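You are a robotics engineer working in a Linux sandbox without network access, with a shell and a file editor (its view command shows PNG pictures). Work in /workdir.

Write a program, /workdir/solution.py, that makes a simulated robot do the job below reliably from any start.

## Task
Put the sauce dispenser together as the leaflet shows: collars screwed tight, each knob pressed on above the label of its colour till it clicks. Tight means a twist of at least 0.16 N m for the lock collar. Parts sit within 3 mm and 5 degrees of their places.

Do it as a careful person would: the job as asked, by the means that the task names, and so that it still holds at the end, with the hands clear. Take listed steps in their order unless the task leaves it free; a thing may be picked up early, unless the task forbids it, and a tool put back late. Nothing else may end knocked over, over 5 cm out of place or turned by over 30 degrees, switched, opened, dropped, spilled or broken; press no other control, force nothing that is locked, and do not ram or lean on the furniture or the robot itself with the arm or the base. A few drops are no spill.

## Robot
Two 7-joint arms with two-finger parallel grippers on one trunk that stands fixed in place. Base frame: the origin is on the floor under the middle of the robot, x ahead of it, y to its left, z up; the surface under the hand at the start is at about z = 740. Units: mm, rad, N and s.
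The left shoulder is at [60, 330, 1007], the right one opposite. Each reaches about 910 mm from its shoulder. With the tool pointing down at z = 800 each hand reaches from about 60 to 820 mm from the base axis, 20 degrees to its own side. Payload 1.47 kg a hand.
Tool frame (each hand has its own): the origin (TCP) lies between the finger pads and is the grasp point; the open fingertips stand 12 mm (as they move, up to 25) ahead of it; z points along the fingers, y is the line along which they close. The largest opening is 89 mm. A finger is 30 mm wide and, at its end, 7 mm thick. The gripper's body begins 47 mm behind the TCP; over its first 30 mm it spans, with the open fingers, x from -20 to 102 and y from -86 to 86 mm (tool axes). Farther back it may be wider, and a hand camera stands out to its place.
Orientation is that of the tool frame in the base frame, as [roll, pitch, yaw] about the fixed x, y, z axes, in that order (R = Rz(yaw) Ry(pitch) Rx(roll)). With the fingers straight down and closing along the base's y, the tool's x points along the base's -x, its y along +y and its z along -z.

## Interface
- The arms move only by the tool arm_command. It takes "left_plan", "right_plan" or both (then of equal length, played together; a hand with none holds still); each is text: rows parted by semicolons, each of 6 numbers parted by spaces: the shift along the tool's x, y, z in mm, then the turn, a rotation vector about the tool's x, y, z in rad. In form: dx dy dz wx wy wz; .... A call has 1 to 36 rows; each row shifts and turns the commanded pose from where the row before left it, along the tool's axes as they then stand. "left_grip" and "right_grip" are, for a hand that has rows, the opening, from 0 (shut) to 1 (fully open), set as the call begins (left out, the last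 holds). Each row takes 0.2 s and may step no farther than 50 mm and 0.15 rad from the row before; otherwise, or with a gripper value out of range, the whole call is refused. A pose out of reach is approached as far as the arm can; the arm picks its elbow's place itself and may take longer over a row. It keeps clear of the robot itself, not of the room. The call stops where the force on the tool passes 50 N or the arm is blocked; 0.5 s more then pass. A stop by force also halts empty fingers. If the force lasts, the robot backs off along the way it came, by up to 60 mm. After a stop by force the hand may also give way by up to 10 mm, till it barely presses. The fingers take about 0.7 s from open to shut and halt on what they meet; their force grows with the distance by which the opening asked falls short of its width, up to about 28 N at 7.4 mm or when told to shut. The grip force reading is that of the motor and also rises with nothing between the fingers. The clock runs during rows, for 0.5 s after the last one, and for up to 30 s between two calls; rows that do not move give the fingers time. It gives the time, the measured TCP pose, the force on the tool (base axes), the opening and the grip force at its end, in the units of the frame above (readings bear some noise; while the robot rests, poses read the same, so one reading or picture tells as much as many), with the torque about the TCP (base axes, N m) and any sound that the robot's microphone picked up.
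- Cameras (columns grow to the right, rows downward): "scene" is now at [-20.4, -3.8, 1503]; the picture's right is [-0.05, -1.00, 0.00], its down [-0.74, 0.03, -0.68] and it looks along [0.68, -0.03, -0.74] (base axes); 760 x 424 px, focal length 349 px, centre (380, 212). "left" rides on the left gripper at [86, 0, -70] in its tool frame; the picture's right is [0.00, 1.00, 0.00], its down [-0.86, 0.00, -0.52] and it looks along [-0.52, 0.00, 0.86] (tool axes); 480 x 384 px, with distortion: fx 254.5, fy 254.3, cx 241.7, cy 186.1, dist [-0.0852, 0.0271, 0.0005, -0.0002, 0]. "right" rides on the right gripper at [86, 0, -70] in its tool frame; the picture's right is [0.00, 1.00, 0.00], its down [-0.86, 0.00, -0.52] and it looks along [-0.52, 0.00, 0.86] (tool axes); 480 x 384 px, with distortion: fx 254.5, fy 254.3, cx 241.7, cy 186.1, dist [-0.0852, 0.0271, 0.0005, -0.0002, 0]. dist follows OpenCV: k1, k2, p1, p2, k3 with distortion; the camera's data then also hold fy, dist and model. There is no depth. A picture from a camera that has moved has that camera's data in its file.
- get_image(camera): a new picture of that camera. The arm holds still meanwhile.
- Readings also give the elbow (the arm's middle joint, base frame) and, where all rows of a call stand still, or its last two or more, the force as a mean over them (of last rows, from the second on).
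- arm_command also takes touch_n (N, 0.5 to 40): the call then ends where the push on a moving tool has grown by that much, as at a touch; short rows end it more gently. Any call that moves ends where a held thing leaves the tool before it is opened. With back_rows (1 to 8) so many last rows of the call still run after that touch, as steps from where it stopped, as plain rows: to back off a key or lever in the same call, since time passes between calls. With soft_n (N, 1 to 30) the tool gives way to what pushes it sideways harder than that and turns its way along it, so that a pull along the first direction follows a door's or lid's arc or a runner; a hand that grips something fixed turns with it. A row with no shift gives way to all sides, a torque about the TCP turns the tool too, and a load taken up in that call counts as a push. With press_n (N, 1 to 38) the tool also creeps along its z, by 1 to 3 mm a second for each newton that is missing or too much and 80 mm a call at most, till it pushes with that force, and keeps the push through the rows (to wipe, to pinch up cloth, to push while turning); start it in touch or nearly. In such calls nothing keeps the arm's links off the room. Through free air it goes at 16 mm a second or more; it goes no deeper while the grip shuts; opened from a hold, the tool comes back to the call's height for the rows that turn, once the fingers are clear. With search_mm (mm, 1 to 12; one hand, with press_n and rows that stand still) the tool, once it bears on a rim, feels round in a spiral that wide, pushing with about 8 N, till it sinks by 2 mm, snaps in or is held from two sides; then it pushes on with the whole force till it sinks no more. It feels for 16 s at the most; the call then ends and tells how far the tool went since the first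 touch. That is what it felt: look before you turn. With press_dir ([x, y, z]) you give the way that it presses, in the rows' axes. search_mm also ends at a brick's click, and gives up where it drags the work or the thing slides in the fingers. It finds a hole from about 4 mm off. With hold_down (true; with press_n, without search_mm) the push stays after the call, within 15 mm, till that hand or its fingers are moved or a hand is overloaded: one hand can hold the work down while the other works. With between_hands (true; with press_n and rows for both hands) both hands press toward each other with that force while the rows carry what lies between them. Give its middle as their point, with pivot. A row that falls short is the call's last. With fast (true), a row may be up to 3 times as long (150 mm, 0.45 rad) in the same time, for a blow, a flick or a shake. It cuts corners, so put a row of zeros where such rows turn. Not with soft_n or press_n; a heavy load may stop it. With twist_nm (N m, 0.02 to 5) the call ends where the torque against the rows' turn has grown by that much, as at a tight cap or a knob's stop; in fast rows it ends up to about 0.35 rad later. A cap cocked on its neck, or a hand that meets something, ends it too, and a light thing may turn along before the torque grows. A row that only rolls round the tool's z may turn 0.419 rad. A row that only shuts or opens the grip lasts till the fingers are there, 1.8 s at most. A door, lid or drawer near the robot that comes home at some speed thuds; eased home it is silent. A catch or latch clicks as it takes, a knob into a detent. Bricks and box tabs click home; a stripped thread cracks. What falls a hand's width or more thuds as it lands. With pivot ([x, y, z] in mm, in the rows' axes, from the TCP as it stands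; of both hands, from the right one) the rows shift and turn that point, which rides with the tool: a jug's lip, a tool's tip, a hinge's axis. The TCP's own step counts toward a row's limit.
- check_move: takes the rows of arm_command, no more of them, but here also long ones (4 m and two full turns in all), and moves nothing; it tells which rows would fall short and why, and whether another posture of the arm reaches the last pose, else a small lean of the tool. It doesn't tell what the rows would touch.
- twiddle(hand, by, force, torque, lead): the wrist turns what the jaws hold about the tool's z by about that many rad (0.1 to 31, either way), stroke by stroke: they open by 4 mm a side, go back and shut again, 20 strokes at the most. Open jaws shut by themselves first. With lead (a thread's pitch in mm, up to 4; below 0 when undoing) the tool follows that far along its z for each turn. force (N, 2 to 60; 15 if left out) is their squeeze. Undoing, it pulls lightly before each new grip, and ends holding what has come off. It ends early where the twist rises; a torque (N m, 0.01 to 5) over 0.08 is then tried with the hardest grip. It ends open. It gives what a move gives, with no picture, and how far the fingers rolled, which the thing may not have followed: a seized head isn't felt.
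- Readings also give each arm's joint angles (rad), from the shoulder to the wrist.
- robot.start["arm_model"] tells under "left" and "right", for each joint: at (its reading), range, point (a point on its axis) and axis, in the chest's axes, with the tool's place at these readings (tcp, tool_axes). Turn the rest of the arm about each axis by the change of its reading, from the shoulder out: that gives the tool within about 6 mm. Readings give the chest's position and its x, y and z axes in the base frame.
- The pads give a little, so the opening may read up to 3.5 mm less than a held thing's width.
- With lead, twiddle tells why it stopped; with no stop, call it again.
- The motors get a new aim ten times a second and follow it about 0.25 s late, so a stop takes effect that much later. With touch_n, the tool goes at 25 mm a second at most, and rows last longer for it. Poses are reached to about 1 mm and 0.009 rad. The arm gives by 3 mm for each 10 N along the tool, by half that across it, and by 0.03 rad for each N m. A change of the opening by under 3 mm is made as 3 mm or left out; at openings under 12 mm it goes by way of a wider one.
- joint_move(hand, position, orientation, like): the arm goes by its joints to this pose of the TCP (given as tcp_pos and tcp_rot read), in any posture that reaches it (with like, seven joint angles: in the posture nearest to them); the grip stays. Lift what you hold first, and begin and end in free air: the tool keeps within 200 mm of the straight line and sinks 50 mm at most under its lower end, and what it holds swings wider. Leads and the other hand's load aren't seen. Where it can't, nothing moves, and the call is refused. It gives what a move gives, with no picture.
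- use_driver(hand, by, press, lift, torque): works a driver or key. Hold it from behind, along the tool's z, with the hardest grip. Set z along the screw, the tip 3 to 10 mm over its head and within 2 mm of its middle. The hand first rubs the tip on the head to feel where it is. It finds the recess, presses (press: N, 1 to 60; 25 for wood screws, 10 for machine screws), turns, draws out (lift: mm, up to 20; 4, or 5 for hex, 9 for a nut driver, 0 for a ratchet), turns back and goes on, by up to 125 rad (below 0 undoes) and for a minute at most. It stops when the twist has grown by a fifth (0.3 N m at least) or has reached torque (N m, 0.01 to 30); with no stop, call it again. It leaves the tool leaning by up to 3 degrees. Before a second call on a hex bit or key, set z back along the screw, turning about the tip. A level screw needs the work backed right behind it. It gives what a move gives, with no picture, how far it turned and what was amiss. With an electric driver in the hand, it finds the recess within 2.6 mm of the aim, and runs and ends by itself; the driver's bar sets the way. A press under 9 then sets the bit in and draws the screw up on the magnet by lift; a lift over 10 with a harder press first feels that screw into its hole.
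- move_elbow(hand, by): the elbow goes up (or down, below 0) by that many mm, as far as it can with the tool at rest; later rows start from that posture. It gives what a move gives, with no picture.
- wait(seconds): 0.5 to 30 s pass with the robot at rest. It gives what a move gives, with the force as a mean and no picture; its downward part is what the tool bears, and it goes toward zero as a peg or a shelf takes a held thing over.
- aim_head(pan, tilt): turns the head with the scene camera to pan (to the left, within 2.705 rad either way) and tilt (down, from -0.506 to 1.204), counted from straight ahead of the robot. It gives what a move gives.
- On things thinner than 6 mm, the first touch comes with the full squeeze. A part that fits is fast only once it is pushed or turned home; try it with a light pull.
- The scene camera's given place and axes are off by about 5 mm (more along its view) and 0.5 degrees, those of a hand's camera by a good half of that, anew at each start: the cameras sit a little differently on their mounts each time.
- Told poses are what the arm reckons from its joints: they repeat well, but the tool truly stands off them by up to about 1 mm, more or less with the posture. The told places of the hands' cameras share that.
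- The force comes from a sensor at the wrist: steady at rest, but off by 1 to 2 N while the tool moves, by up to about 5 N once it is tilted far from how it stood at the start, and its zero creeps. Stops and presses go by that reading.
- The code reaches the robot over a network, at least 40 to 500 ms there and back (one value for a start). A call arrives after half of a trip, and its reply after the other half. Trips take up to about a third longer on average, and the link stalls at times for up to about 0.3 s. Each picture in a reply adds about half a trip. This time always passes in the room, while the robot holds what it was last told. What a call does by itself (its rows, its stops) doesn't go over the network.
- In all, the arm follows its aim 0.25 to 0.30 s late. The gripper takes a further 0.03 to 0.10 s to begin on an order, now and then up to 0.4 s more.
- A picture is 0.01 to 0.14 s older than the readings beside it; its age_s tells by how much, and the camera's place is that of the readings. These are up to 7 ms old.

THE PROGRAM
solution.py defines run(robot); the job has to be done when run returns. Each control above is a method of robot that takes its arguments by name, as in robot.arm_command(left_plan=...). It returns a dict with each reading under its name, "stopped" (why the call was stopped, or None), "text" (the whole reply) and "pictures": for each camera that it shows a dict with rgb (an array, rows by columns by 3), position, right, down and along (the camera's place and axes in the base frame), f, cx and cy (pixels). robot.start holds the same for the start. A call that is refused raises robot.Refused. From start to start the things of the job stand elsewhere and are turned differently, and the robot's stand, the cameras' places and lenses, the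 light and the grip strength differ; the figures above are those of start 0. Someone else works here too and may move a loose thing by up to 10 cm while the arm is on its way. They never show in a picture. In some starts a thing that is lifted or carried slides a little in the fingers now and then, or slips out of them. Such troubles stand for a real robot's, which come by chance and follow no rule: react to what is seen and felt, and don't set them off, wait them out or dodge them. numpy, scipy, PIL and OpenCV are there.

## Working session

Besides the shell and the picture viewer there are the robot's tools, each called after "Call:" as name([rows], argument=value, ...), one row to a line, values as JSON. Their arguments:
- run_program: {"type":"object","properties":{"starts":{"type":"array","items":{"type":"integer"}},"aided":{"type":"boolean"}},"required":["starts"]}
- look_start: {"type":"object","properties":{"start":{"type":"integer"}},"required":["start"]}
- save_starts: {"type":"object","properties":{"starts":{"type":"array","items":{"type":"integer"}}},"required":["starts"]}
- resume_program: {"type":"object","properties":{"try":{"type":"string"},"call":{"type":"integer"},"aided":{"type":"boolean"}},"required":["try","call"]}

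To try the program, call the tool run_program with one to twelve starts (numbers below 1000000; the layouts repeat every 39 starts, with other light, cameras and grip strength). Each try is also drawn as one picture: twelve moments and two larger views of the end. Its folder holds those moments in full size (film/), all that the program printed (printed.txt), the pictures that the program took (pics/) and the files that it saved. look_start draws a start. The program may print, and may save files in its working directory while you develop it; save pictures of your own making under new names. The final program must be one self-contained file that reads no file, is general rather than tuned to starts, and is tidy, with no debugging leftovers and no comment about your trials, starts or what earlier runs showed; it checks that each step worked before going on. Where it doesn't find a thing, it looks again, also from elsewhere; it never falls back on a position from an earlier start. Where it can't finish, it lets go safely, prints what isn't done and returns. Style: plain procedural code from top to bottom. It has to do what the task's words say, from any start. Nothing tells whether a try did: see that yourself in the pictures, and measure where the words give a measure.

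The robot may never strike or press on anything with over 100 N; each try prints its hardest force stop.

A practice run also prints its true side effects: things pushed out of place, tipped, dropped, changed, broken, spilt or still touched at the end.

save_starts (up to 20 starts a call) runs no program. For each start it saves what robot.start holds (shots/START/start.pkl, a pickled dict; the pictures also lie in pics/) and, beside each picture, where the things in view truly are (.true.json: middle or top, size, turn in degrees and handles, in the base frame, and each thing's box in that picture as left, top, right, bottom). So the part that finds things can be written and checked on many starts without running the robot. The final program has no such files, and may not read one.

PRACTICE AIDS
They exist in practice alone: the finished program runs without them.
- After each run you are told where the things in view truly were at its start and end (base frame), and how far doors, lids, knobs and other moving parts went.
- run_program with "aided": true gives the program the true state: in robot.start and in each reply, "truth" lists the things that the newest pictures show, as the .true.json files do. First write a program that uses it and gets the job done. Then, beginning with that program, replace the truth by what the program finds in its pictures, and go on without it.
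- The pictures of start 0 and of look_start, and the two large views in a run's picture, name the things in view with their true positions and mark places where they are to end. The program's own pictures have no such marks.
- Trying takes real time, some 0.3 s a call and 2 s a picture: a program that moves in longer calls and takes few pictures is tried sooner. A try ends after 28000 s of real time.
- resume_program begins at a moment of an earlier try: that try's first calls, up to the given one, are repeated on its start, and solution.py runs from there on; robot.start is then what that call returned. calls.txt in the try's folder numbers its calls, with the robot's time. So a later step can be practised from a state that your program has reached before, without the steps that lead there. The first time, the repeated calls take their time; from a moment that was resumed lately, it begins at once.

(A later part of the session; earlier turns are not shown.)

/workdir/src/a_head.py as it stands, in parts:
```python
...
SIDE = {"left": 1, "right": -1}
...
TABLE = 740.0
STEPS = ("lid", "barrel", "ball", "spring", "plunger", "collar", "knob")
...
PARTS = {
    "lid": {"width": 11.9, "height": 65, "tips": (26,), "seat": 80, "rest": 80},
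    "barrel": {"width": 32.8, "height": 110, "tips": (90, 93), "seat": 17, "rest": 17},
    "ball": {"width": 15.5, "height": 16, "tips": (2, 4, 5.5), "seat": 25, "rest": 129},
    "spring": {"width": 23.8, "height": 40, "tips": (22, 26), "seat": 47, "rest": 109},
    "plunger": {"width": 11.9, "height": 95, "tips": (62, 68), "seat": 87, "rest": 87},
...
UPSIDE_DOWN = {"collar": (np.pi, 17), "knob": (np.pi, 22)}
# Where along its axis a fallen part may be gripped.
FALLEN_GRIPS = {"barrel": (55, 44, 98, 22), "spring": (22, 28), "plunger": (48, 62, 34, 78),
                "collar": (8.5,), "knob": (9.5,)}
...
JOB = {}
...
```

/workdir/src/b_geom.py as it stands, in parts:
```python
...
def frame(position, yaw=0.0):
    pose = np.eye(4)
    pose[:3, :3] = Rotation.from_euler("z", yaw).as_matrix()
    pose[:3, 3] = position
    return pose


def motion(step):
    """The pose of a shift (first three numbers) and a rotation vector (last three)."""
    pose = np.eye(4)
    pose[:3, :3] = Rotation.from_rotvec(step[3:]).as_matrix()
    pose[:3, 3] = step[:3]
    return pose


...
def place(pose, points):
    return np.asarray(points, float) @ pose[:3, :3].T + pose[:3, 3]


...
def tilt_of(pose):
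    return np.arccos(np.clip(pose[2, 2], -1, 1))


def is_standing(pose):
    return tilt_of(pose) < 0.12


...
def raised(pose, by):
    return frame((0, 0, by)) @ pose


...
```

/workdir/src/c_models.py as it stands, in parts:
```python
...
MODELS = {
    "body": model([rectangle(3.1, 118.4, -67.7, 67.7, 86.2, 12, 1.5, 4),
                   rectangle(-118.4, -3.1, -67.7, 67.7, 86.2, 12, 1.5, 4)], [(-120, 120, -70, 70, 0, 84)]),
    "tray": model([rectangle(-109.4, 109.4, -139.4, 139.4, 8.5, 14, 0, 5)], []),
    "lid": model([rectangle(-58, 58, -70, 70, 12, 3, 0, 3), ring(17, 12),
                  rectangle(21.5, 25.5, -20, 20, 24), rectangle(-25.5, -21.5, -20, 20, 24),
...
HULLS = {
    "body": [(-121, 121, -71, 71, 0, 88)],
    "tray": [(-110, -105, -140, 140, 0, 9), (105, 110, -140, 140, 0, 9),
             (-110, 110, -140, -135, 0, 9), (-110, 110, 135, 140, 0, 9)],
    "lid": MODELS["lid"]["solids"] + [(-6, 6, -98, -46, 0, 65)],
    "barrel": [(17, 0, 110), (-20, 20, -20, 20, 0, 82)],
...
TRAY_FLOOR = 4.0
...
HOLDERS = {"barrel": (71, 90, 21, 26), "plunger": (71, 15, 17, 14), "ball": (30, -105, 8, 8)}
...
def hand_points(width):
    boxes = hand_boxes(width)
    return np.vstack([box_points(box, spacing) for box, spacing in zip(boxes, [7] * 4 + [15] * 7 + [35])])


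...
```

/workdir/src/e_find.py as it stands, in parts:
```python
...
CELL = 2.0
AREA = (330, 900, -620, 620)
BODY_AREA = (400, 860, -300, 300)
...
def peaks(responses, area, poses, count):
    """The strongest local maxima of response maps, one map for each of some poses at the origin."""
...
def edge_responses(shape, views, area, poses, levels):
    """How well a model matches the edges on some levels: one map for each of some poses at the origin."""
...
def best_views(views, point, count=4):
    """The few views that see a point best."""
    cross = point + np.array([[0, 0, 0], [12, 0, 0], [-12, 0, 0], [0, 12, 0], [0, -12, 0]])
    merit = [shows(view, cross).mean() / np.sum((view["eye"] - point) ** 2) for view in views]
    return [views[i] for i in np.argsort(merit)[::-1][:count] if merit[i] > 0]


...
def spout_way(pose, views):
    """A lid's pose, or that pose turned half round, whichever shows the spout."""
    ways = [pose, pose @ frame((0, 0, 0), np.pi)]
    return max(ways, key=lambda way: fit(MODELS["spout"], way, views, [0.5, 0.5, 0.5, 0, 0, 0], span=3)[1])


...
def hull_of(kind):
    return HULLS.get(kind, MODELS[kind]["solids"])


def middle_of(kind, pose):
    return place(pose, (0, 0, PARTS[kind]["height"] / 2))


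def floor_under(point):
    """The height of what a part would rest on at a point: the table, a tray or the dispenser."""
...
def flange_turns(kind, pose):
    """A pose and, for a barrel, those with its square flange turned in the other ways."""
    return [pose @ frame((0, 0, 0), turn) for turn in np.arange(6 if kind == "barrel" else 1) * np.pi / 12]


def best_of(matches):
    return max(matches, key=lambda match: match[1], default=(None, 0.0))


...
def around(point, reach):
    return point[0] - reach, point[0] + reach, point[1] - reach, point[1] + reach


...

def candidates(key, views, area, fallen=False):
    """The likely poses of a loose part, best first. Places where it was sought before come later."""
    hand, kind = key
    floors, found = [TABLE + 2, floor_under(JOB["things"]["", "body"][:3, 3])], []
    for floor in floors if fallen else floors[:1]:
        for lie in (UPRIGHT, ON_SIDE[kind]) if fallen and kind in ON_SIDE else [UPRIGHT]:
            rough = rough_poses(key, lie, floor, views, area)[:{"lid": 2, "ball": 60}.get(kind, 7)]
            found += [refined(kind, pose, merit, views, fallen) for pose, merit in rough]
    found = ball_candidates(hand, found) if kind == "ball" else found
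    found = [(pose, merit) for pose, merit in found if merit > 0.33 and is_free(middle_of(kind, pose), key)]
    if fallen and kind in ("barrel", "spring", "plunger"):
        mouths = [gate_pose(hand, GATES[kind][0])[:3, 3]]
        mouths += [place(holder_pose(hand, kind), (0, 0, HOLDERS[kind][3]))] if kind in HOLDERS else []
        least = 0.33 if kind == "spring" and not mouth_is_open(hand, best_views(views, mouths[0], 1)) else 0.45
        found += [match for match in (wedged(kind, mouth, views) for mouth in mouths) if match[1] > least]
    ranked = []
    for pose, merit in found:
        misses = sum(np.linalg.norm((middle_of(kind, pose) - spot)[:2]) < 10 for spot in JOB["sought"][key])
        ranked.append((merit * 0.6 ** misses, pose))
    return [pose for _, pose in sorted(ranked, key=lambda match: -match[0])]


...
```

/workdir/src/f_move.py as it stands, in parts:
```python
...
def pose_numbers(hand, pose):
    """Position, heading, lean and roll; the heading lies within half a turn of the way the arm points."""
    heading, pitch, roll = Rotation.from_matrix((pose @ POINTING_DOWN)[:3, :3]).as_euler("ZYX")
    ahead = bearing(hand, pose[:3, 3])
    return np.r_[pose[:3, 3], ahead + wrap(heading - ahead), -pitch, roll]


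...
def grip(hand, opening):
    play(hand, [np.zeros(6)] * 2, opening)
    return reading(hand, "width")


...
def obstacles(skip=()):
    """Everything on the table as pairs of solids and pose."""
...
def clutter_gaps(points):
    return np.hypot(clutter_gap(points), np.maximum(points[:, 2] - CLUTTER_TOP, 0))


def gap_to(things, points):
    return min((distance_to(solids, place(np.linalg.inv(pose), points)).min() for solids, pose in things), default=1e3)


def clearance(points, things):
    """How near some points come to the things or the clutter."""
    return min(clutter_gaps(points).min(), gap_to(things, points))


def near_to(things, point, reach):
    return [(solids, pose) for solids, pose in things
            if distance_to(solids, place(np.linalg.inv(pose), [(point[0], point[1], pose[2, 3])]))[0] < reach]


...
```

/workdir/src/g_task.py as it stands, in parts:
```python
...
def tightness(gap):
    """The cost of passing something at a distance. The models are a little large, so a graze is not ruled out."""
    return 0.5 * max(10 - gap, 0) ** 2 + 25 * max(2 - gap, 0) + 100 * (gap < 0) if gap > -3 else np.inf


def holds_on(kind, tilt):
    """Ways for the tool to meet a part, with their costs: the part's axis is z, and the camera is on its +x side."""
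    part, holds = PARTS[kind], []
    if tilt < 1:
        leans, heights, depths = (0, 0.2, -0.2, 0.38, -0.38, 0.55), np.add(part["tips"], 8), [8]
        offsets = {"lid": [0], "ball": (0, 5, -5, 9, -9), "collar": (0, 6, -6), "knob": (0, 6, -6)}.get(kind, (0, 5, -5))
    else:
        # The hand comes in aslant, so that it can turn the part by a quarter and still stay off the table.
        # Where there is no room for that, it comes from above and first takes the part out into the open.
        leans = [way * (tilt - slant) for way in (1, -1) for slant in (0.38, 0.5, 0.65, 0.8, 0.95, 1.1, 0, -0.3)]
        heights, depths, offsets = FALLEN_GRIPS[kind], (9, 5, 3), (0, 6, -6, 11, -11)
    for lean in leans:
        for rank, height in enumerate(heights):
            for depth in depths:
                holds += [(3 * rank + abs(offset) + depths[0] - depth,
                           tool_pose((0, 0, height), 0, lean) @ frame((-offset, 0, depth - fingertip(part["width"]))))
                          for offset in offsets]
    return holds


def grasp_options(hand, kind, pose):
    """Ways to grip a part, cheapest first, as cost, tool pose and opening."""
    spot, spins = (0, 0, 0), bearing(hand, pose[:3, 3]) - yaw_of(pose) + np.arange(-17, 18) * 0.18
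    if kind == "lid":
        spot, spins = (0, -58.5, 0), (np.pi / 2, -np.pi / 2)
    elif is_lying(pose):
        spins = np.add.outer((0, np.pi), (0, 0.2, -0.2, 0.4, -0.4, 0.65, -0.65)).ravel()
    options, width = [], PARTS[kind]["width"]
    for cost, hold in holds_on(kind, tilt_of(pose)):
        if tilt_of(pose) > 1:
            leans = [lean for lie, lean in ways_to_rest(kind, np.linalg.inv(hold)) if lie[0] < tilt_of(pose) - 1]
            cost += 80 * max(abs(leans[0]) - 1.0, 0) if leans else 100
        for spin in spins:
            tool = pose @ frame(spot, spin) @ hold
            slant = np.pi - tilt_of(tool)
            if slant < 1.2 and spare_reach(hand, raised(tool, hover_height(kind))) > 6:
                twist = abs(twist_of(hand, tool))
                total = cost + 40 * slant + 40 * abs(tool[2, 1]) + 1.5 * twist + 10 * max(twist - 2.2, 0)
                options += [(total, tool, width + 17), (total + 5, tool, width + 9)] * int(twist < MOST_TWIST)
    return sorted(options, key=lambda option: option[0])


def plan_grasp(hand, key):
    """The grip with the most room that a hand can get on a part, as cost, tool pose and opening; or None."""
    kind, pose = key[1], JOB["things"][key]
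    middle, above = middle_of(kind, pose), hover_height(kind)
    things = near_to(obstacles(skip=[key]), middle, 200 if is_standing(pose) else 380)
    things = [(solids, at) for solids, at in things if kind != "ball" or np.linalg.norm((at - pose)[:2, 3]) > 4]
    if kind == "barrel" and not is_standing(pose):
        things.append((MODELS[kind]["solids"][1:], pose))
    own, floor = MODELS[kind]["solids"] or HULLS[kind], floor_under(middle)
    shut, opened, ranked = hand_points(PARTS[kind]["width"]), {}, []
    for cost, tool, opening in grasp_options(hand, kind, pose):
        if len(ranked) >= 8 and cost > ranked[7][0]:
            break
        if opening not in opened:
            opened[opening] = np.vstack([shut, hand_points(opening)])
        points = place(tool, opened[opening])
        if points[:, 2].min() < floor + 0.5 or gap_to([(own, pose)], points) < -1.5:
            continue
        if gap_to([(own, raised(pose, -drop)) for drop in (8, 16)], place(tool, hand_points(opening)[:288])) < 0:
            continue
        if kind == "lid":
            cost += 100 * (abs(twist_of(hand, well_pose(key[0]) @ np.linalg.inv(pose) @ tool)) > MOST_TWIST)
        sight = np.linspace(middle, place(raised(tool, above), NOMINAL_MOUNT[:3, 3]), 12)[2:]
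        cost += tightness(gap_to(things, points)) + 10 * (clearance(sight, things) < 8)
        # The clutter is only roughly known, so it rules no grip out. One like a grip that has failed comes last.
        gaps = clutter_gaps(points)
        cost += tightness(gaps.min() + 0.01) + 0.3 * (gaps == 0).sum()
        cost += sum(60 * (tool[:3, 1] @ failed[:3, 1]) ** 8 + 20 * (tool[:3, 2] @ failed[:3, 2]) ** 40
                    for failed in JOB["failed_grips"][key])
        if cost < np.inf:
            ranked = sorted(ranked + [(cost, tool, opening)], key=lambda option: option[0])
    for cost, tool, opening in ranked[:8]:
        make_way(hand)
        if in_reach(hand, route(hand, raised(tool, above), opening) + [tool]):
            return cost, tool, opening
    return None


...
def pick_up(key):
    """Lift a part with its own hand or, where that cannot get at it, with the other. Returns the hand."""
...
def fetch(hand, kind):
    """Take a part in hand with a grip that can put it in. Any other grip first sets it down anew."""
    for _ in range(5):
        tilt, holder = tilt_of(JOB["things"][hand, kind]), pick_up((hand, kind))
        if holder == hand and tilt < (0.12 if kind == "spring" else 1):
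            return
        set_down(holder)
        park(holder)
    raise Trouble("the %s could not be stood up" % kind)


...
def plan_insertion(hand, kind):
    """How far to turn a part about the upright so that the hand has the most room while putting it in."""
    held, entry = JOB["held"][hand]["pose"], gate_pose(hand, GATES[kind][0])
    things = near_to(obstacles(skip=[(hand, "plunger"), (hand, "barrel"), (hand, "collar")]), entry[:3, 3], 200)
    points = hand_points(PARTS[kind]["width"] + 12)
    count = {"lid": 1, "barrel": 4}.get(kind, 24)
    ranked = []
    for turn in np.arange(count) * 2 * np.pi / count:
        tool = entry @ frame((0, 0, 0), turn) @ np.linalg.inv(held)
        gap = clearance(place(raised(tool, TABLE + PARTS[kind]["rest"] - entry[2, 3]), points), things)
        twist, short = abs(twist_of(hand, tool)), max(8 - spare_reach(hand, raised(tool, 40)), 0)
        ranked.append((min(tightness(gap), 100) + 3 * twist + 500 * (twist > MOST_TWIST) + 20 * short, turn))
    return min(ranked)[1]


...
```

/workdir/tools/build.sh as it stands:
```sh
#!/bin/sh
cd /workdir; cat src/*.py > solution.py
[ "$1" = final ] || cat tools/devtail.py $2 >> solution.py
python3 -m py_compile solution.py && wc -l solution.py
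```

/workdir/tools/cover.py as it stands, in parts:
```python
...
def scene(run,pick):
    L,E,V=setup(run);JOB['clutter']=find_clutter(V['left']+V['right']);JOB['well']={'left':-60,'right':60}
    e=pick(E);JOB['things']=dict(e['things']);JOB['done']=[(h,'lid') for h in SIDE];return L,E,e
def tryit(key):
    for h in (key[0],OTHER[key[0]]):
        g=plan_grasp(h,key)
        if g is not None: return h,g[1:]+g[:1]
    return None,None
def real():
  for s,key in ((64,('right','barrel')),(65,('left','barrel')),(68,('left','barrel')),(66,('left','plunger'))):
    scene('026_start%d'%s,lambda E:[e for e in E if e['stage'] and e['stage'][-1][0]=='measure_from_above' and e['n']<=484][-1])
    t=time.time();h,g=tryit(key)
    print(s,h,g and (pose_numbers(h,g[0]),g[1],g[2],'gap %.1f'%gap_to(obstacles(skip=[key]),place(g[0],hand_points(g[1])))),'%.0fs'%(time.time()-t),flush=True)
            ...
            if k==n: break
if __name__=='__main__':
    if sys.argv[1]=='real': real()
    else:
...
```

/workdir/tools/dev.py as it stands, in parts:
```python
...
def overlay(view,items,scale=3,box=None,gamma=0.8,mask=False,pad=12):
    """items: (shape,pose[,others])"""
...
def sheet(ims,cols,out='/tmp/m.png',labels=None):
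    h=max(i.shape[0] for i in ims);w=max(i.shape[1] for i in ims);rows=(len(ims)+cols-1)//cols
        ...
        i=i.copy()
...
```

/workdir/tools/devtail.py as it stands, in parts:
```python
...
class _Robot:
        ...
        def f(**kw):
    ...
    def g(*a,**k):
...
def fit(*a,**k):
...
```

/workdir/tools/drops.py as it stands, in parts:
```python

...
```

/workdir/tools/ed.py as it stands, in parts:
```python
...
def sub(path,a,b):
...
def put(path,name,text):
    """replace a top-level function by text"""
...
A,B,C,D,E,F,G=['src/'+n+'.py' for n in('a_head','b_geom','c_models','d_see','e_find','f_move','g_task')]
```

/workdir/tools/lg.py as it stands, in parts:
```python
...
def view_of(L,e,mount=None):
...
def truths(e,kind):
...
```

```bash
cd /workdir; cat > /tmp/e.py <<'E'
exec(open('tools/ed.py').read())
sub(G,'''    shut, opened, ranked = hand_points(PARTS[kind]["width"]), {}, []
''','''    grips, ranked = {spare: hand_points(PARTS[kind]["width"] + spare) for spare in (0, 9, 17)}, []
''')
sub(G,'''    for cost, tool, opening in grasp_options(hand, kind, pose):''','''    for cost, tool, spare in grasp_options(hand, kind, pose):''')
sub(G,'''        if opening not in opened:
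            opened[opening] = np.vstack([shut, hand_points(opening)])
        points = place(tool, opened[opening])
''','''        points = place(tool, np.vstack([grips[0], grips[spare]]))
''')
sub(G,'''raised(pose, -drop)) for drop in (8, 16)], place(tool, hand_points(opening)[:288])) < 0:''','''raised(pose, -rise)) for rise in (8, 16)], place(tool, grips[spare])) < 0:''')
sub(G,'''ranked + [(cost, tool, opening)]''','''ranked + [(cost, tool, PARTS[kind]["width"] + spare)]''')
sub(G,'''[(total, tool, width + 17), (total + 5, tool, width + 9)]''','''[(total, tool, 17), (total + 5, tool, 9)]''')
sub(G,'''    options, width = [], PARTS[kind]["width"]
''','''    options = []
''')
sub(G,'''cheapest first, as cost, tool pose and opening."""''','''cheapest first, as cost, tool pose and by how much the jaws open wider than the part."""''')
E
python3 /tmp/e.py
cat > /tmp/lean.py <<'E'
import sys;sys.argv=['x'];exec(open('tools/cover.py').read().split("if __name__=='__main__':\n    if")[0])
def template(shape, pose, z):
    edges = shape["edges"]
    points, tangents = place(pose, edges[:, :3]), edges[:, 3:6] @ pose[:3, :3].T
    keep = (np.abs(points[:, 2] - z) < 6.5) & (np.abs(tangents[:, 2]) < 0.85)
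    normal = 1j * (tangents[keep, 0] + 1j * tangents[keep, 1])
    spots = points[keep, 0] + 1j * points[keep, 1]
    spots = np.r_[spots + normal/abs(normal) * edges[keep, 6], spots - normal/abs(normal) * edges[keep, 6]] / CELL
    size = int(np.abs(spots).max(initial=0)) + 2
    kernel = np.zeros((2 * size + 1, 2 * size + 1), complex)
    cells = np.round(spots.real).astype(int) + size, np.round(spots.imag).astype(int) + size
    np.add.at(kernel, cells, np.tile(normal ** 2, 2) / max(len(spots),1))
    return kernel
LEANS={'lid':[(t,s*np.pi/2) for t in (.35,.6,.85,1.1) for s in range(4)],'plunger':[(t,0) for t in (.55,.8,1.05,1.3,1.9,2.15,2.4)]}
LEANS['barrel']=LEANS['plunger']
def leaning(kind, views, area, floor):
    found=[];shape=MODELS[kind]
    for tilt, spin in LEANS[kind]:
        tipped = motion([0, 0, 0, 0, tilt, 0]) @ frame((0, 0, 0), spin)
        heights = place(tipped, shape["edges"][:, :3])[:, 2]
        poses = [frame((0, 0, floor - heights.min()), yaw) @ tipped for yaw in np.arange(0, 2 * np.pi, 0.12)]
        levels = floor + np.arange(6, np.ptp(heights), 12)
        for pose, m in peaks(edge_responses(shape, views, area, poses, levels), area, poses, 3):
            for span in (12,6):
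                middle=middle_of(kind,pose);near = best_views(views, middle)
                pose,q=fit(shape, pose, near, [3,3,4,0.08,0.08,0.05], span=span, pivot=frame(middle)) if near else (pose,0)
            found.append((pose,q,tilt,spin,m))
    return found
for s,kind,n0,at in ((55,'lid',50,(600,-43)),(61,'plunger',356,(668,74)),(59,'plunger',351,(621,-18)),(62,'lid',71,(610,-124))):
    L,E,e=scene('026_start%d'%s,lambda E:[x for x in E if x['n']>n0][0])
    S=[x for x in E if x['n']>n0][:8];V=[view_of(L,x) for x in S];print(s,[(t['centre'],t.get('tilt')) for t in truths(S[0],kind)])
    t0=time.time();F=[]
    for floor in (742,832)[:1+(kind!='lid')]: F+=leaning(kind,V,around(at,150),floor)
    for p,q,*r in sorted(F,key=lambda f:-f[1])[:6]: print('   %.2f'%q,middle_of(kind,p),'%.0f'%np.degrees(tilt_of(p)),np.array(r))
    print('%.0fs'%(time.time()-t0))
E
python3 /tmp/lean.py
```

```text
55 [([575.0, 22.0, 804.0], 52), ([670.0, -420.0, 777.0], 0)]
   0.63 [574.05  11.72 815.24] 52 [0.85 1.57 1.36]
   0.43 [ 524.26 -185.03  807.77] 68 [1.1  0.   2.34]
   0.41 [ 527.01 -185.35  808.6 ] 68 [1.1  3.14 2.17]
   0.33 [ 548.94 -169.71  804.56] 50 [0.85 3.14 1.72]
   0.32 [ 545.5  -168.91  800.79] 48 [0.85 0.   1.67]
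   0.30 [ 491.04 -108.37  805.14] 65 [1.1  3.14 2.38]
17s
61 [([649.0, 26.0, 858.0], 121), ([692.0, -150.0, 791.0], 0)]
   0.52 [648.51  25.66 858.98] 122 [2.15 0.   1.45]
   0.39 [648.7   26.57 860.51] 123 [2.4  0.   1.13]
   0.38 [727.16 187.02 789.33] 31 [0.55 0.   1.29]
   0.30 [606.29 118.07 745.08] 104 [1.9  0.   0.71]
   0.30 [560.81  67.53 893.21] 32 [0.55 0.   1.74]
   0.29 [580.02 188.61 760.16] 107 [1.9  0.   0.83]
12s
59 [([609.0, -14.0, 877.0], 35), ([605.0, -261.0, 791.0], 0)]
   0.38 [611.65 -16.29 879.11] 39 [0.8  0.   0.94]
   0.36 [ 619.89 -118.75  892.04] 36 [0.55 0.   1.59]
   0.34 [602.8  -11.03 870.25] 35 [0.8  0.   1.03]
   0.32 [579.88  94.6  754.62] 108 [1.9  0.   0.72]
   0.29 [712.59 100.71 791.93] 32 [0.55 0.   1.58]
   0.28 [ 545.49 -102.5   850.84] 123 [2.15 0.   0.92]
12s
62 [([593.0, 103.0, 854.0], 0), ([612.0, -68.0, 787.0], 15)]
   0.73 [623.54 -75.86 789.72] 15 [0.35 1.57 1.8 ]
   0.73 [623.54 -75.86 789.73] 15 [0.6  1.57 1.81]
   0.69 [623.49 -75.77 789.73] 15 [0.35 4.71 2.24]
   0.69 [623.47 -75.74 789.74] 15 [0.6  4.71 1.95]
   0.66 [623.49 -76.26 789.7 ] 14 [0.35 0.   1.33]
   0.49 [622.97 -79.12 789.81] 11 [0.35 3.14 1.32]
17s
```

```bash
cd /workdir; cat tools/det.py | head -40; cat > /tmp/e.py <<'E'
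exec(open('tools/ed.py').read())
put(E,'template','''
def template(shape, pose, z):
    """The model's edges near one level as seen from above, as a filter for that level's edges."""
    edges = shape["edges"]
    points, tangents = place(pose, edges[:, :3]), edges[:, 3:6] @ pose[:3, :3].T
    keep = (np.abs(points[:, 2] - z) < 6.5) & (np.abs(tangents[:, 2]) < 0.85)
    normal = 1j * (tangents[keep, 0] + 1j * tangents[keep, 1])
    spots, aside = points[keep, 0] + 1j * points[keep, 1], edges[keep, 6] * normal / np.abs(normal)
    spots = np.r_[spots + aside, spots - aside] / CELL
    size = int(np.abs(spots).max(initial=0)) + 2
    kernel = np.zeros((2 * size + 1, 2 * size + 1), complex)
    cells = np.round(spots.real).astype(int) + size, np.round(spots.imag).astype(int) + size
    np.add.at(kernel, cells, np.tile(normal ** 2, 2) / max(len(spots), 1))
    return kernel
''')
sub(E,'''def candidates(key''','''def leaning(kind, views, area, floor):
    """Matches of a lid or a long part that touches a floor with one end and leans on something with the other."""
    shape, found = MODELS[kind], []
    for tilt, spin in LEANS[kind]:
        tipped = motion([0, 0, 0, 0, tilt, 0]) @ frame((0, 0, 0), spin)
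        heights = place(tipped, shape["edges"][:, :3])[:, 2]
        poses = [frame((0, 0, floor - heights.min()), yaw) @ tipped for yaw in np.arange(0, 2 * np.pi, 0.12)]
        responses = edge_responses(shape, views, area, poses, floor + np.arange(6, np.ptp(heights), 12))
        for pose, _ in peaks(responses, area, poses, 3):
            pivot = frame(middle_of(kind, pose))
            near = best_views(views, pivot[:3, 3])
            if len(near) > 1:
                for span in (12, 6):
                    pose, quality = best_of(fit(shape, start, near, [3, 3, 4, 0.08, 0.08, 0.05], span, pivot=pivot)
                                            for start in flange_turns(kind, pose)[::2])
                found.append((spout_way(pose, near) if kind == "lid" else pose, quality))
    return [match for match in found if match[1] > (0.35 if kind == "plunger" else 0.45) and not is_standing(match[0])]


def candidates(key''')
sub(E,'''    ranked = []
    for pose, merit in found:
        misses = sum(np.linalg.norm((middle_of(kind, pose) - spot)[:2]) < 10 for spot in JOB["sought"][key])
        ranked.append((merit * 0.6 ** misses, pose))
    return [pose for _, pose in sorted(ranked, key=lambda match: -match[0])]''',
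'''    if fallen and kind in LEANS and max((promise(key, match) for match in found), default=0) < 0.5:
        for floor in (TABLE + 2, TABLE + 35, TABLE + 65) if kind == "lid" else floors:
            found += leaning(kind, views, BODY_AREA if area == AREA else area, floor)
    return [pose for pose, _ in sorted(found, key=lambda match: -promise(key, match))]''')
sub(E,'''def candidates(key, views, area, fallen=False):
    """The likely poses of a loose part, best first. Places where it was sought before come later."""''',
'''def promise(key, match):
    """The merit of a match, lessened for each time that the part was sought there before."""
    pose, merit = match
    misses = sum(np.linalg.norm((middle_of(key[1], pose) - spot)[:2]) < 10 for spot in JOB["sought"][key])
    return merit * 0.6 ** misses


def candidates(key, views, area, fallen=False):
    """The likely poses of a loose part, best first."""''')
sub(A,'''# Where along''','''# How far a part that leans on something may be tipped, and how it is turned about its own axis.
LEANS = {"lid": [(tilt, spin) for tilt in (0.35, 0.6, 0.85, 1.1) for spin in (0, np.pi / 2)],
         "barrel": [(tilt, 0) for tilt in (0.55, 0.8, 1.05, 1.3, 1.85, 2.1)],
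         "plunger": [(tilt, 0) for tilt in (0.55, 0.8, 1.05, 1.3, 1.9, 2.15, 2.4)]}
# Where along''')
sub(G,'''MODELS[kind]["solids"] or HULLS[kind], floor_under(middle)''','''MODELS[kind]["solids"] or HULLS[kind], min(floor_under(middle), TABLE + TRAY_FLOOR)''')
sub(G,'''def holds_on(kind, tilt):''','''def has_fallen(kind, pose):
    """Whether a part is tipped too far for its usual grip."""
    return kind in FALLEN_GRIPS and tilt_of(pose) > 1


def holds_on(kind, pose):''')
sub(G,'''    part, holds = PARTS[kind], []
    if tilt < 1:''','''    part, tilt, holds = PARTS[kind], tilt_of(pose), []
    if not has_fallen(kind, pose):''')
sub(G,'''holds_on(kind, tilt_of(pose)):
        if tilt_of(pose) > 1:''','''holds_on(kind, pose):
        if has_fallen(kind, pose):''')
sub(G,'''        tilt, holder = tilt_of(JOB["things"][hand, kind]), pick_up((hand, kind))
        if holder == hand and tilt < (0.12 if kind == "spring" else 1):
''','''        pose, holder = JOB["things"][hand, kind], pick_up((hand, kind))
        if holder == hand and (is_standing(pose) if kind == "spring" else not has_fallen(kind, pose)):
''')
E
python3 /tmp/e.py
cat > /tmp/lean.py <<'E'
import sys;sys.argv=['x'];exec(open('tools/cover.py').read().split("if __name__=='__main__':\n    if")[0])
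for s,key,n0 in ((55,('left','lid'),50),(61,('left','plunger'),356),(59,('left','plunger'),351),(59,('left','spring'),257)):
    kind=key[1]
    L,E,e=scene('026_start%d'%s,lambda E:[x for x in E if x['n']>n0][0]);JOB['colour']={'left':'red','right':'yellow'}
    if kind=='lid': JOB['done']=[];JOB['well']={'left':60,'right':-60}
    S=[x for x in E if x['n']>n0][:8];V=[view_of(L,x) for x in S];print(s,[(t['centre'],t.get('tilt')) for t in truths(S[0],kind)])
    t0=time.time();C=candidates(key,V,AREA,True)
    for p in C[:4]: print('   ',middle_of(kind,p),'%.0f'%np.degrees(tilt_of(p)))
    print('%.0fs'%(time.time()-t0))
    JOB['things'][key]=C[0];h,g=tryit(key);print(h,g and (pose_numbers(h,g[0]),g[1:]),'%.0fs'%(time.time()-t0),flush=True)
E
python3 /tmp/lean.py
```

```text
import sys,os;os.environ['OMP_NUM_THREADS']='1';os.environ['OPENBLAS_NUM_THREADS']='1';sys.path.insert(0,'/workdir/tools')
from dev import *
import time
cv2.setNumThreads(1)
def views_of(s):
    D=survey_data(s);C={h:calibrate([d['pic'] for d in D[2:14] if d['hand']==h],88.8) for h in SIDE}
    return {h:[make_view(d['pic'],d['tool'],d['width'],C[h][0]) for d in D[2:14] if d['hand']==h] for h in SIDE},[x for x in map(true_pose,truth_of(D)) if x[0]],C
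def job(s):
    vs,tr,C=views_of(s);JOB.clear();JOB.update({'things':{},'ruled out':{}});t=time.time()
    miss=find_everything(vs);o=f'{s} cal {C["left"][1]:.2f} {C["right"][1]:.2f} {miss} n={len(JOB["things"])} {JOB["colour"]["left"]} '
    pose,wells,plain=read_labels(vs['left']+vs['right'],JOB['things']['','body']);JOB['things']['','body']=pose
    o+=f'red_x {wells["red"]} plain {plain:.2f} t {time.time()-t:.1f} '
    for (h,k),T in JOB['things'].items():
        U=min([U for kk,U in tr if kk==k],key=lambda U:np.hypot(*(T-U)[:2,3]));d=np.hypot(*(T-U)[:2,3]);a=np.degrees(wrap(yaw_of(T)-yaw_of(U),np.pi/2 if k=='barrel' else 2*np.pi))
        if d>3.2 or abs(T[2,3]-U[2,3])>1.5 or (k in('barrel','lid','body','tray') and abs(a)>2.5): o+=f'[{h} {k} d{d:.1f} dz{T[2,3]-U[2,3]:.0f} a{a:.0f}]'
    im=np.clip(JOB['clutter']*8,0,90).astype(np.uint8)
    c=np.dstack([level_mean(vs['left']+vs['right'],[v['smooth'][...,i] for v in vs['left']+vs['right']],grid(AREA,750)) for i in (2,1,0)])
    c[(JOB['clutter']>0)&(JOB['clutter']<4)]=(255,0,255)
    return o,c[::-1,::-1].astype(np.uint8)
if __name__=='__main__':
    import multiprocessing as mp
    with mp.Pool(2) as p: O=p.map(job,SURVEYS)
    for o in O: print(o[0])
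    sheet([cv2.resize(o[1],None,fx=.75,fy=.75,interpolation=cv2.INTER_AREA) for o in O],4,labels=SURVEYS)
55 [([575.0, 22.0, 804.0], 52), ([670.0, -420.0, 777.0], 0)]
    [574.05  11.72 815.24] 52
    [552.25 -98.88 860.83] 0
    [ 549.51 -113.26  860.64] 0
53s
None None 53s
61 [([649.0, 26.0, 858.0], 121), ([692.0, -150.0, 791.0], 0)]
    [648.51  25.66 858.98] 122
    [649.19  27.52 860.32] 121
    [727.14 187.02 789.32] 31
33s
left (array([641.29,  10.69, 870.22,  -1.88,  -0.95,   0.12]), (28.9, np.float64(61.847888436035106))) 34s
59 [([609.0, -14.0, 877.0], 35), ([605.0, -261.0, 791.0], 0)]
33sTraceback (most recent call last):
  File "/tmp/lean.py", line 10, in <module>
    JOB['things'][key]=C[0];h,g=tryit(key);print(h,g and (pose_numbers(h,g[0]),g[1:]),'%.0fs'%(time.time()-t0),flush=True)
                       ~^^^
IndexError: list index out of range
```

```bash
cd /workdir; cat > /tmp/a.py <<'E'
import sys;sys.argv=['x'];exec(open('tools/cover.py').read().split("if __name__=='__main__':\n    if")[0])
import collections
s,key,n0=55,('left','lid'),50;kind='lid'
L,E,e=scene('026_start%d'%s,lambda E:[x for x in E if x['n']>n0][0]);JOB['done']=[]
S=[x for x in E if x['n']>n0][:8];V=[view_of(L,x) for x in S]
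pose=best_of(leaning('lid',V,around((574,12),90),742))[0];print(pose,place(pose,(0,-58.5,34)))
JOB['things'][key]=pose;pickle.dump(pose,open('/tmp/p55.pkl','wb'))
names=[k for k in JOB['things'] if k!=key]+[(h,k+' holder') for h in SIDE for k in HOLDERS]+['leaflet']
th=obstacles(skip=[key])
for hand in SIDE:
    RR=[];O=grasp_options(hand,kind,pose);c=collections.Counter()
    for cost,tool,op in O:
        if op!=9: continue
        op+=PARTS[kind]['width']
        P=place(tool,np.vstack([hand_points(op),hand_points(PARTS[kind]['width'])]))
        g=[gap_to([t],P) for t in th];i=np.argmin(g);print(hand,round(g[i],1),names[i],pose_numbers(hand,tool),round(sorted(g)[1],1),names[np.argsort(g)[1]],'floor',P[:,2].min(),'own',gap_to([(MODELS[kind]['solids'],pose)],P),gap_to([(MODELS[kind]['solids'],raised(pose,-16))],P))
sheet([overlay(v,[(MODELS['lid'],pose),(MODELS['spout'],pose)],3,200) for v in best_views(V,pose[:3,3],3)],3)
E
python3 /tmp/a.py
```

```text
[[ -0.98  -0.11   0.14 569.5 ]
 [  0.18  -0.6    0.78 -13.6 ]
 [ -0.     0.79   0.61 795.38]
 [  0.     0.     0.     1.  ]] [580.85  48.03 769.85]
left -10.0 ('left', 'spring') [581.87  53.94 785.63   1.39  -0.36  -0.  ] 8.6 ('left', 'plunger') floor 756.5646979044939 own 6.760953874675579 16.538412795045474
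left -10.4 ('left', 'spring') [582.33  56.48 784.39  -1.75   0.53   0.  ] 16.0 ('left', 'plunger') floor 754.7101469205916 own 8.575112697301165 15.855335759868844
left -10.4 ('left', 'spring') [582.33  56.48 784.39   1.39  -0.53  -0.  ] 16.0 ('left', 'plunger') floor 754.7101469205916 own 8.575112697301165 15.855335759868844
left -10.5 ('left', 'spring') [582.78  58.9  782.62  -1.75   0.71   0.  ] 23.7 ('left', 'plunger') floor 753.2213218601648 own 10.916547709973429 15.156724962208939
left -10.5 ('left', 'spring') [582.78  58.9  782.62   1.39  -0.71  -0.  ] 23.7 ('left', 'plunger') floor 753.2213218601648 own 10.916547709973429 15.156724962208939
left -10.3 ('left', 'spring') [583.21  61.18 780.17  -1.76   0.91   0.01] 23.0 ('left', 'collar') floor 752.1964991867943 own 13.934483660572255 15.805884708319494
left -10.3 ('left', 'spring') [583.21  61.18 780.17   1.39  -0.91  -0.01] 6.4 ('left', 'tray') floor 728.5427690392712 own 13.934483660572255 15.805884708319494
left -8.7 ('left', 'spring') [583.54  62.93 777.31  -1.76   1.11   0.01] 14.4 ('left', 'collar') floor 751.8730774457866 own 11.21698173704749 17.76522910852851
left -8.7 ('left', 'spring') [583.54  62.93 777.31   1.38  -1.11  -0.01] 1.2 ('left', 'collar') floor 703.242450422106 own 11.21698173704749 17.76522910852851
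```

View /tmp/m.png

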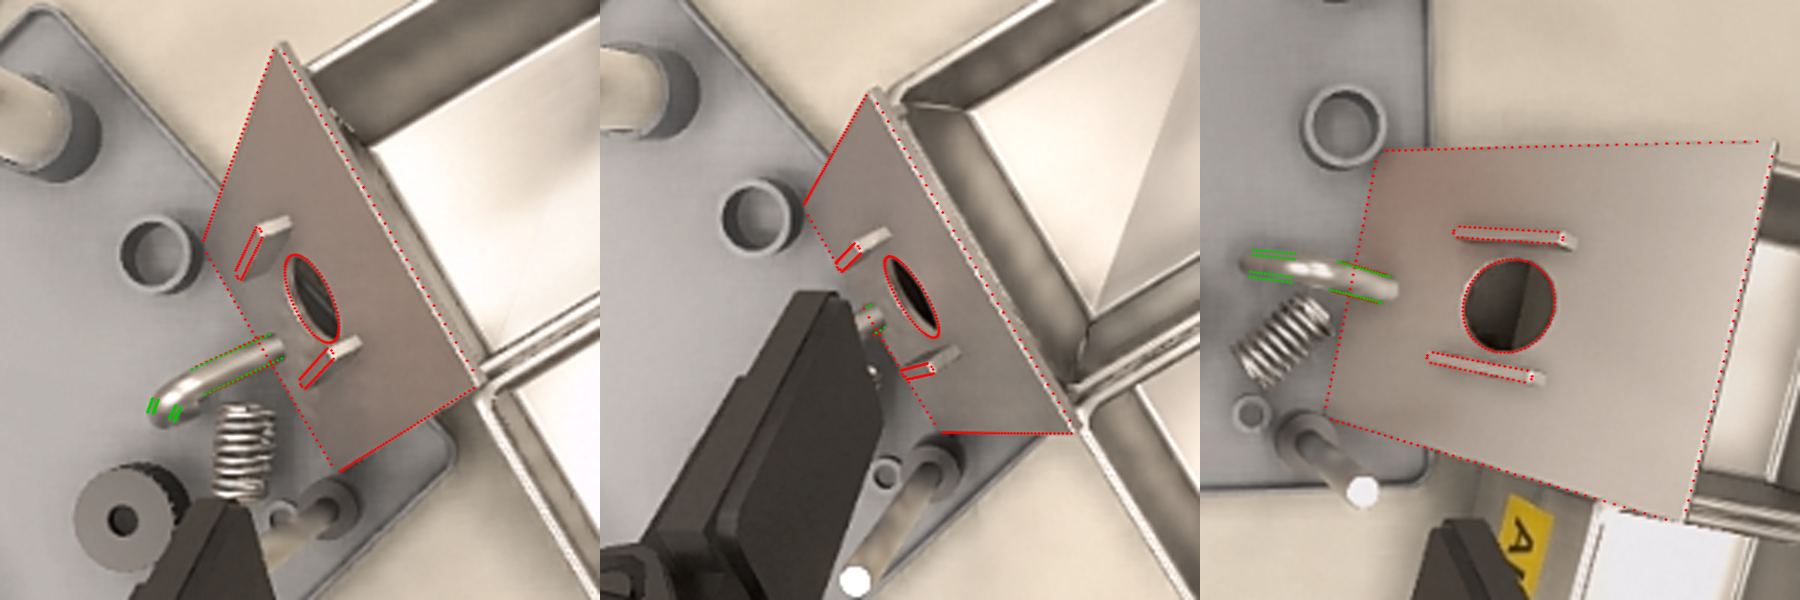

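```bash
cd /workdir; cat > /tmp/e.py <<'E'
exec(open('tools/ed.py').read())
sub(G,'''    things = near_to(obstacles(skip=[key]), middle, 200 if is_standing(pose) else 380)
''','''    loose = [other for other in JOB["things"] if other[1] in STEPS[2:] and other not in JOB["done"] + [key]]
    small = near_to([(hull_of(other[1]), JOB["things"][other]) for other in loose], middle, 200)
    things = near_to(obstacles(skip=loose + [key]), middle, 200 if is_standing(pose) else 380)
''')
sub(G,'''        cost += tightness(gap_to(things, points)) + 10 * (clearance(sight, things) < 8)
        # The clutter is only roughly known, so it rules no grip out. One like a grip that has failed comes last.
        gaps = clutter_gaps(points)
''','''        # Small parts would give way and the clutter is only roughly known, so neither rules a grip out.
        gaps = clutter_gaps(points)
        cost += tightness(min(gap_to(things, points), max(gap_to(small, points), -2)))
        cost += 10 * (clearance(sight, things + small) < 8)
''')
sub(G,'''        cost += sum(60 *''','''        # One like a grip that has failed comes last.
        cost += sum(60 *''')
E
python3 /tmp/e.py; sed -i 's/,(61,.*)):$/,(59,("left","spring"),257)):/' /tmp/lean.py; (python3 /tmp/lean.py; timeout 500 python3 tools/alllay.py 0) > /tmp/c1.txt 2>&1 &
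timeout 570 python3 tools/alllay.py 1 > /tmp/c2.txt 2>&1; wait; cat /tmp/c1.txt /tmp/c2.txt
```

```text
55 [([575.0, 22.0, 804.0], 52), ([670.0, -420.0, 777.0], 0)]
    [574.05  11.72 815.24] 52
    [552.25 -98.88 860.83] 0
    [ 549.51 -113.26  860.64] 0
56s
left (array([581.87,  53.94, 785.63,   1.39,  -0.36,  -0.  ]), (28.9, np.float64(289.4961692181644))) 56s
59 [([622.0, -26.0, 879.0], 46), ([621.0, -135.0, 807.0], 0)]
    [621.97 -29.05 882.16] 41
    [ 723.27 -238.38  763.49] 8
5s
left (array([620.93, -38.23, 906.4 ,  -1.49,  -0.15,   0.07]), (40.8, np.float64(10.90731010914605))) 5s
021_start0 True ['cane miss 6']
025_start2 True ['laun miss 5', 'cane miss 8', 'l lid gap 8 lean 0.00', 'l knob gap 8 lean 0.00']
025_start4 True ['cane miss 39', 'laun miss 7']
018_start6 True ['cane miss 11']
018_start8 True ['cane miss 6']
017_start10 True ['cane miss 6', 'laun miss 7']
017_start12 True ['cane miss 27']
018_start14 True ['cane miss 8']
026_start55 True []
025_start18 True ['laun miss 8', 'cane miss 6', 'r lid gap 2 lean -0.00', 'r collar gap 6 lean -0.00']
026_start59 True ['cane miss 8', 'laun miss 7']
026_start61 True ['cane miss 19', 'laun miss 7']
025_start24 True ['cane miss 6', 'laun miss 7', 'l lid gap 7 lean -0.00']
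026_start65 True []
026_start67 True ['cane miss 8', 'laun miss 7', 'r lid gap 7 lean -0.00']
026_start69 True ['laun miss 6', 'cane miss 8']
018_start34 True ['laun miss 7', 'cane miss 6']
025_start1 True ['laun miss 8', 'cane miss 8']
025_start3 True ['laun miss 6', 'cane miss 6', 'r knob gap 8 lean 0.55']
025_start5 True ['cane miss 6', 'laun miss 7']
025_start7 True ['laun miss 8', 'cane miss 6']
020_start9 True ['cane miss 7', 'laun miss 7']
025_start11 True ['cane miss 8', 'laun miss 4']
024_start13 True ['laun miss 7', 'cane miss 6']
025_start15 True ['cane miss 8', 'laun miss 7']
022_start17 True ['laun miss 6', 'cane miss 6']
018_start19 True ['laun miss 7', 'cane miss 6']
026_start60 True ['laun miss 5', 'cane miss 6', 'r lid gap 7 lean -0.38']
026_start62 True []
026_start64 True ['cane miss 5', 'r collar gap 8 lean 0.00', 'r knob gap 8 lean 0.38']
026_start66 True ['cane miss 54', 'laun miss 8']
026_start68 True ['r collar gap 6 lean 0.00']
026_start70 True ['laun miss 6', 'cane miss 6']
```

```bash
cd /workdir; tools/build.sh dev tools/drops.py; (python3 tools/fuzz.py 100 200 > /tmp/c1.txt 2>&1 &) ; python3 tools/fuzz.py 0 200; sleep 20; cat /tmp/c1.txt
```

```text
2087 solution.py
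0 11 313 9 ['Stopped: the collar of the red pump could not be fitted']
1 14 401 6 []
2 14 322 4 []
3 14 400 8 []
4 14 353 9 []
5 14 363 8 []
6 14 407 8 []
7 14 432 11 []
8 14 302 2 []
100 14 488 12 []
101 14 472 9 []
102 14 605 14 []
103 14 362 7 []
104 14 344 5 []
105 14 415 9 []
106 14 422 10 []
```

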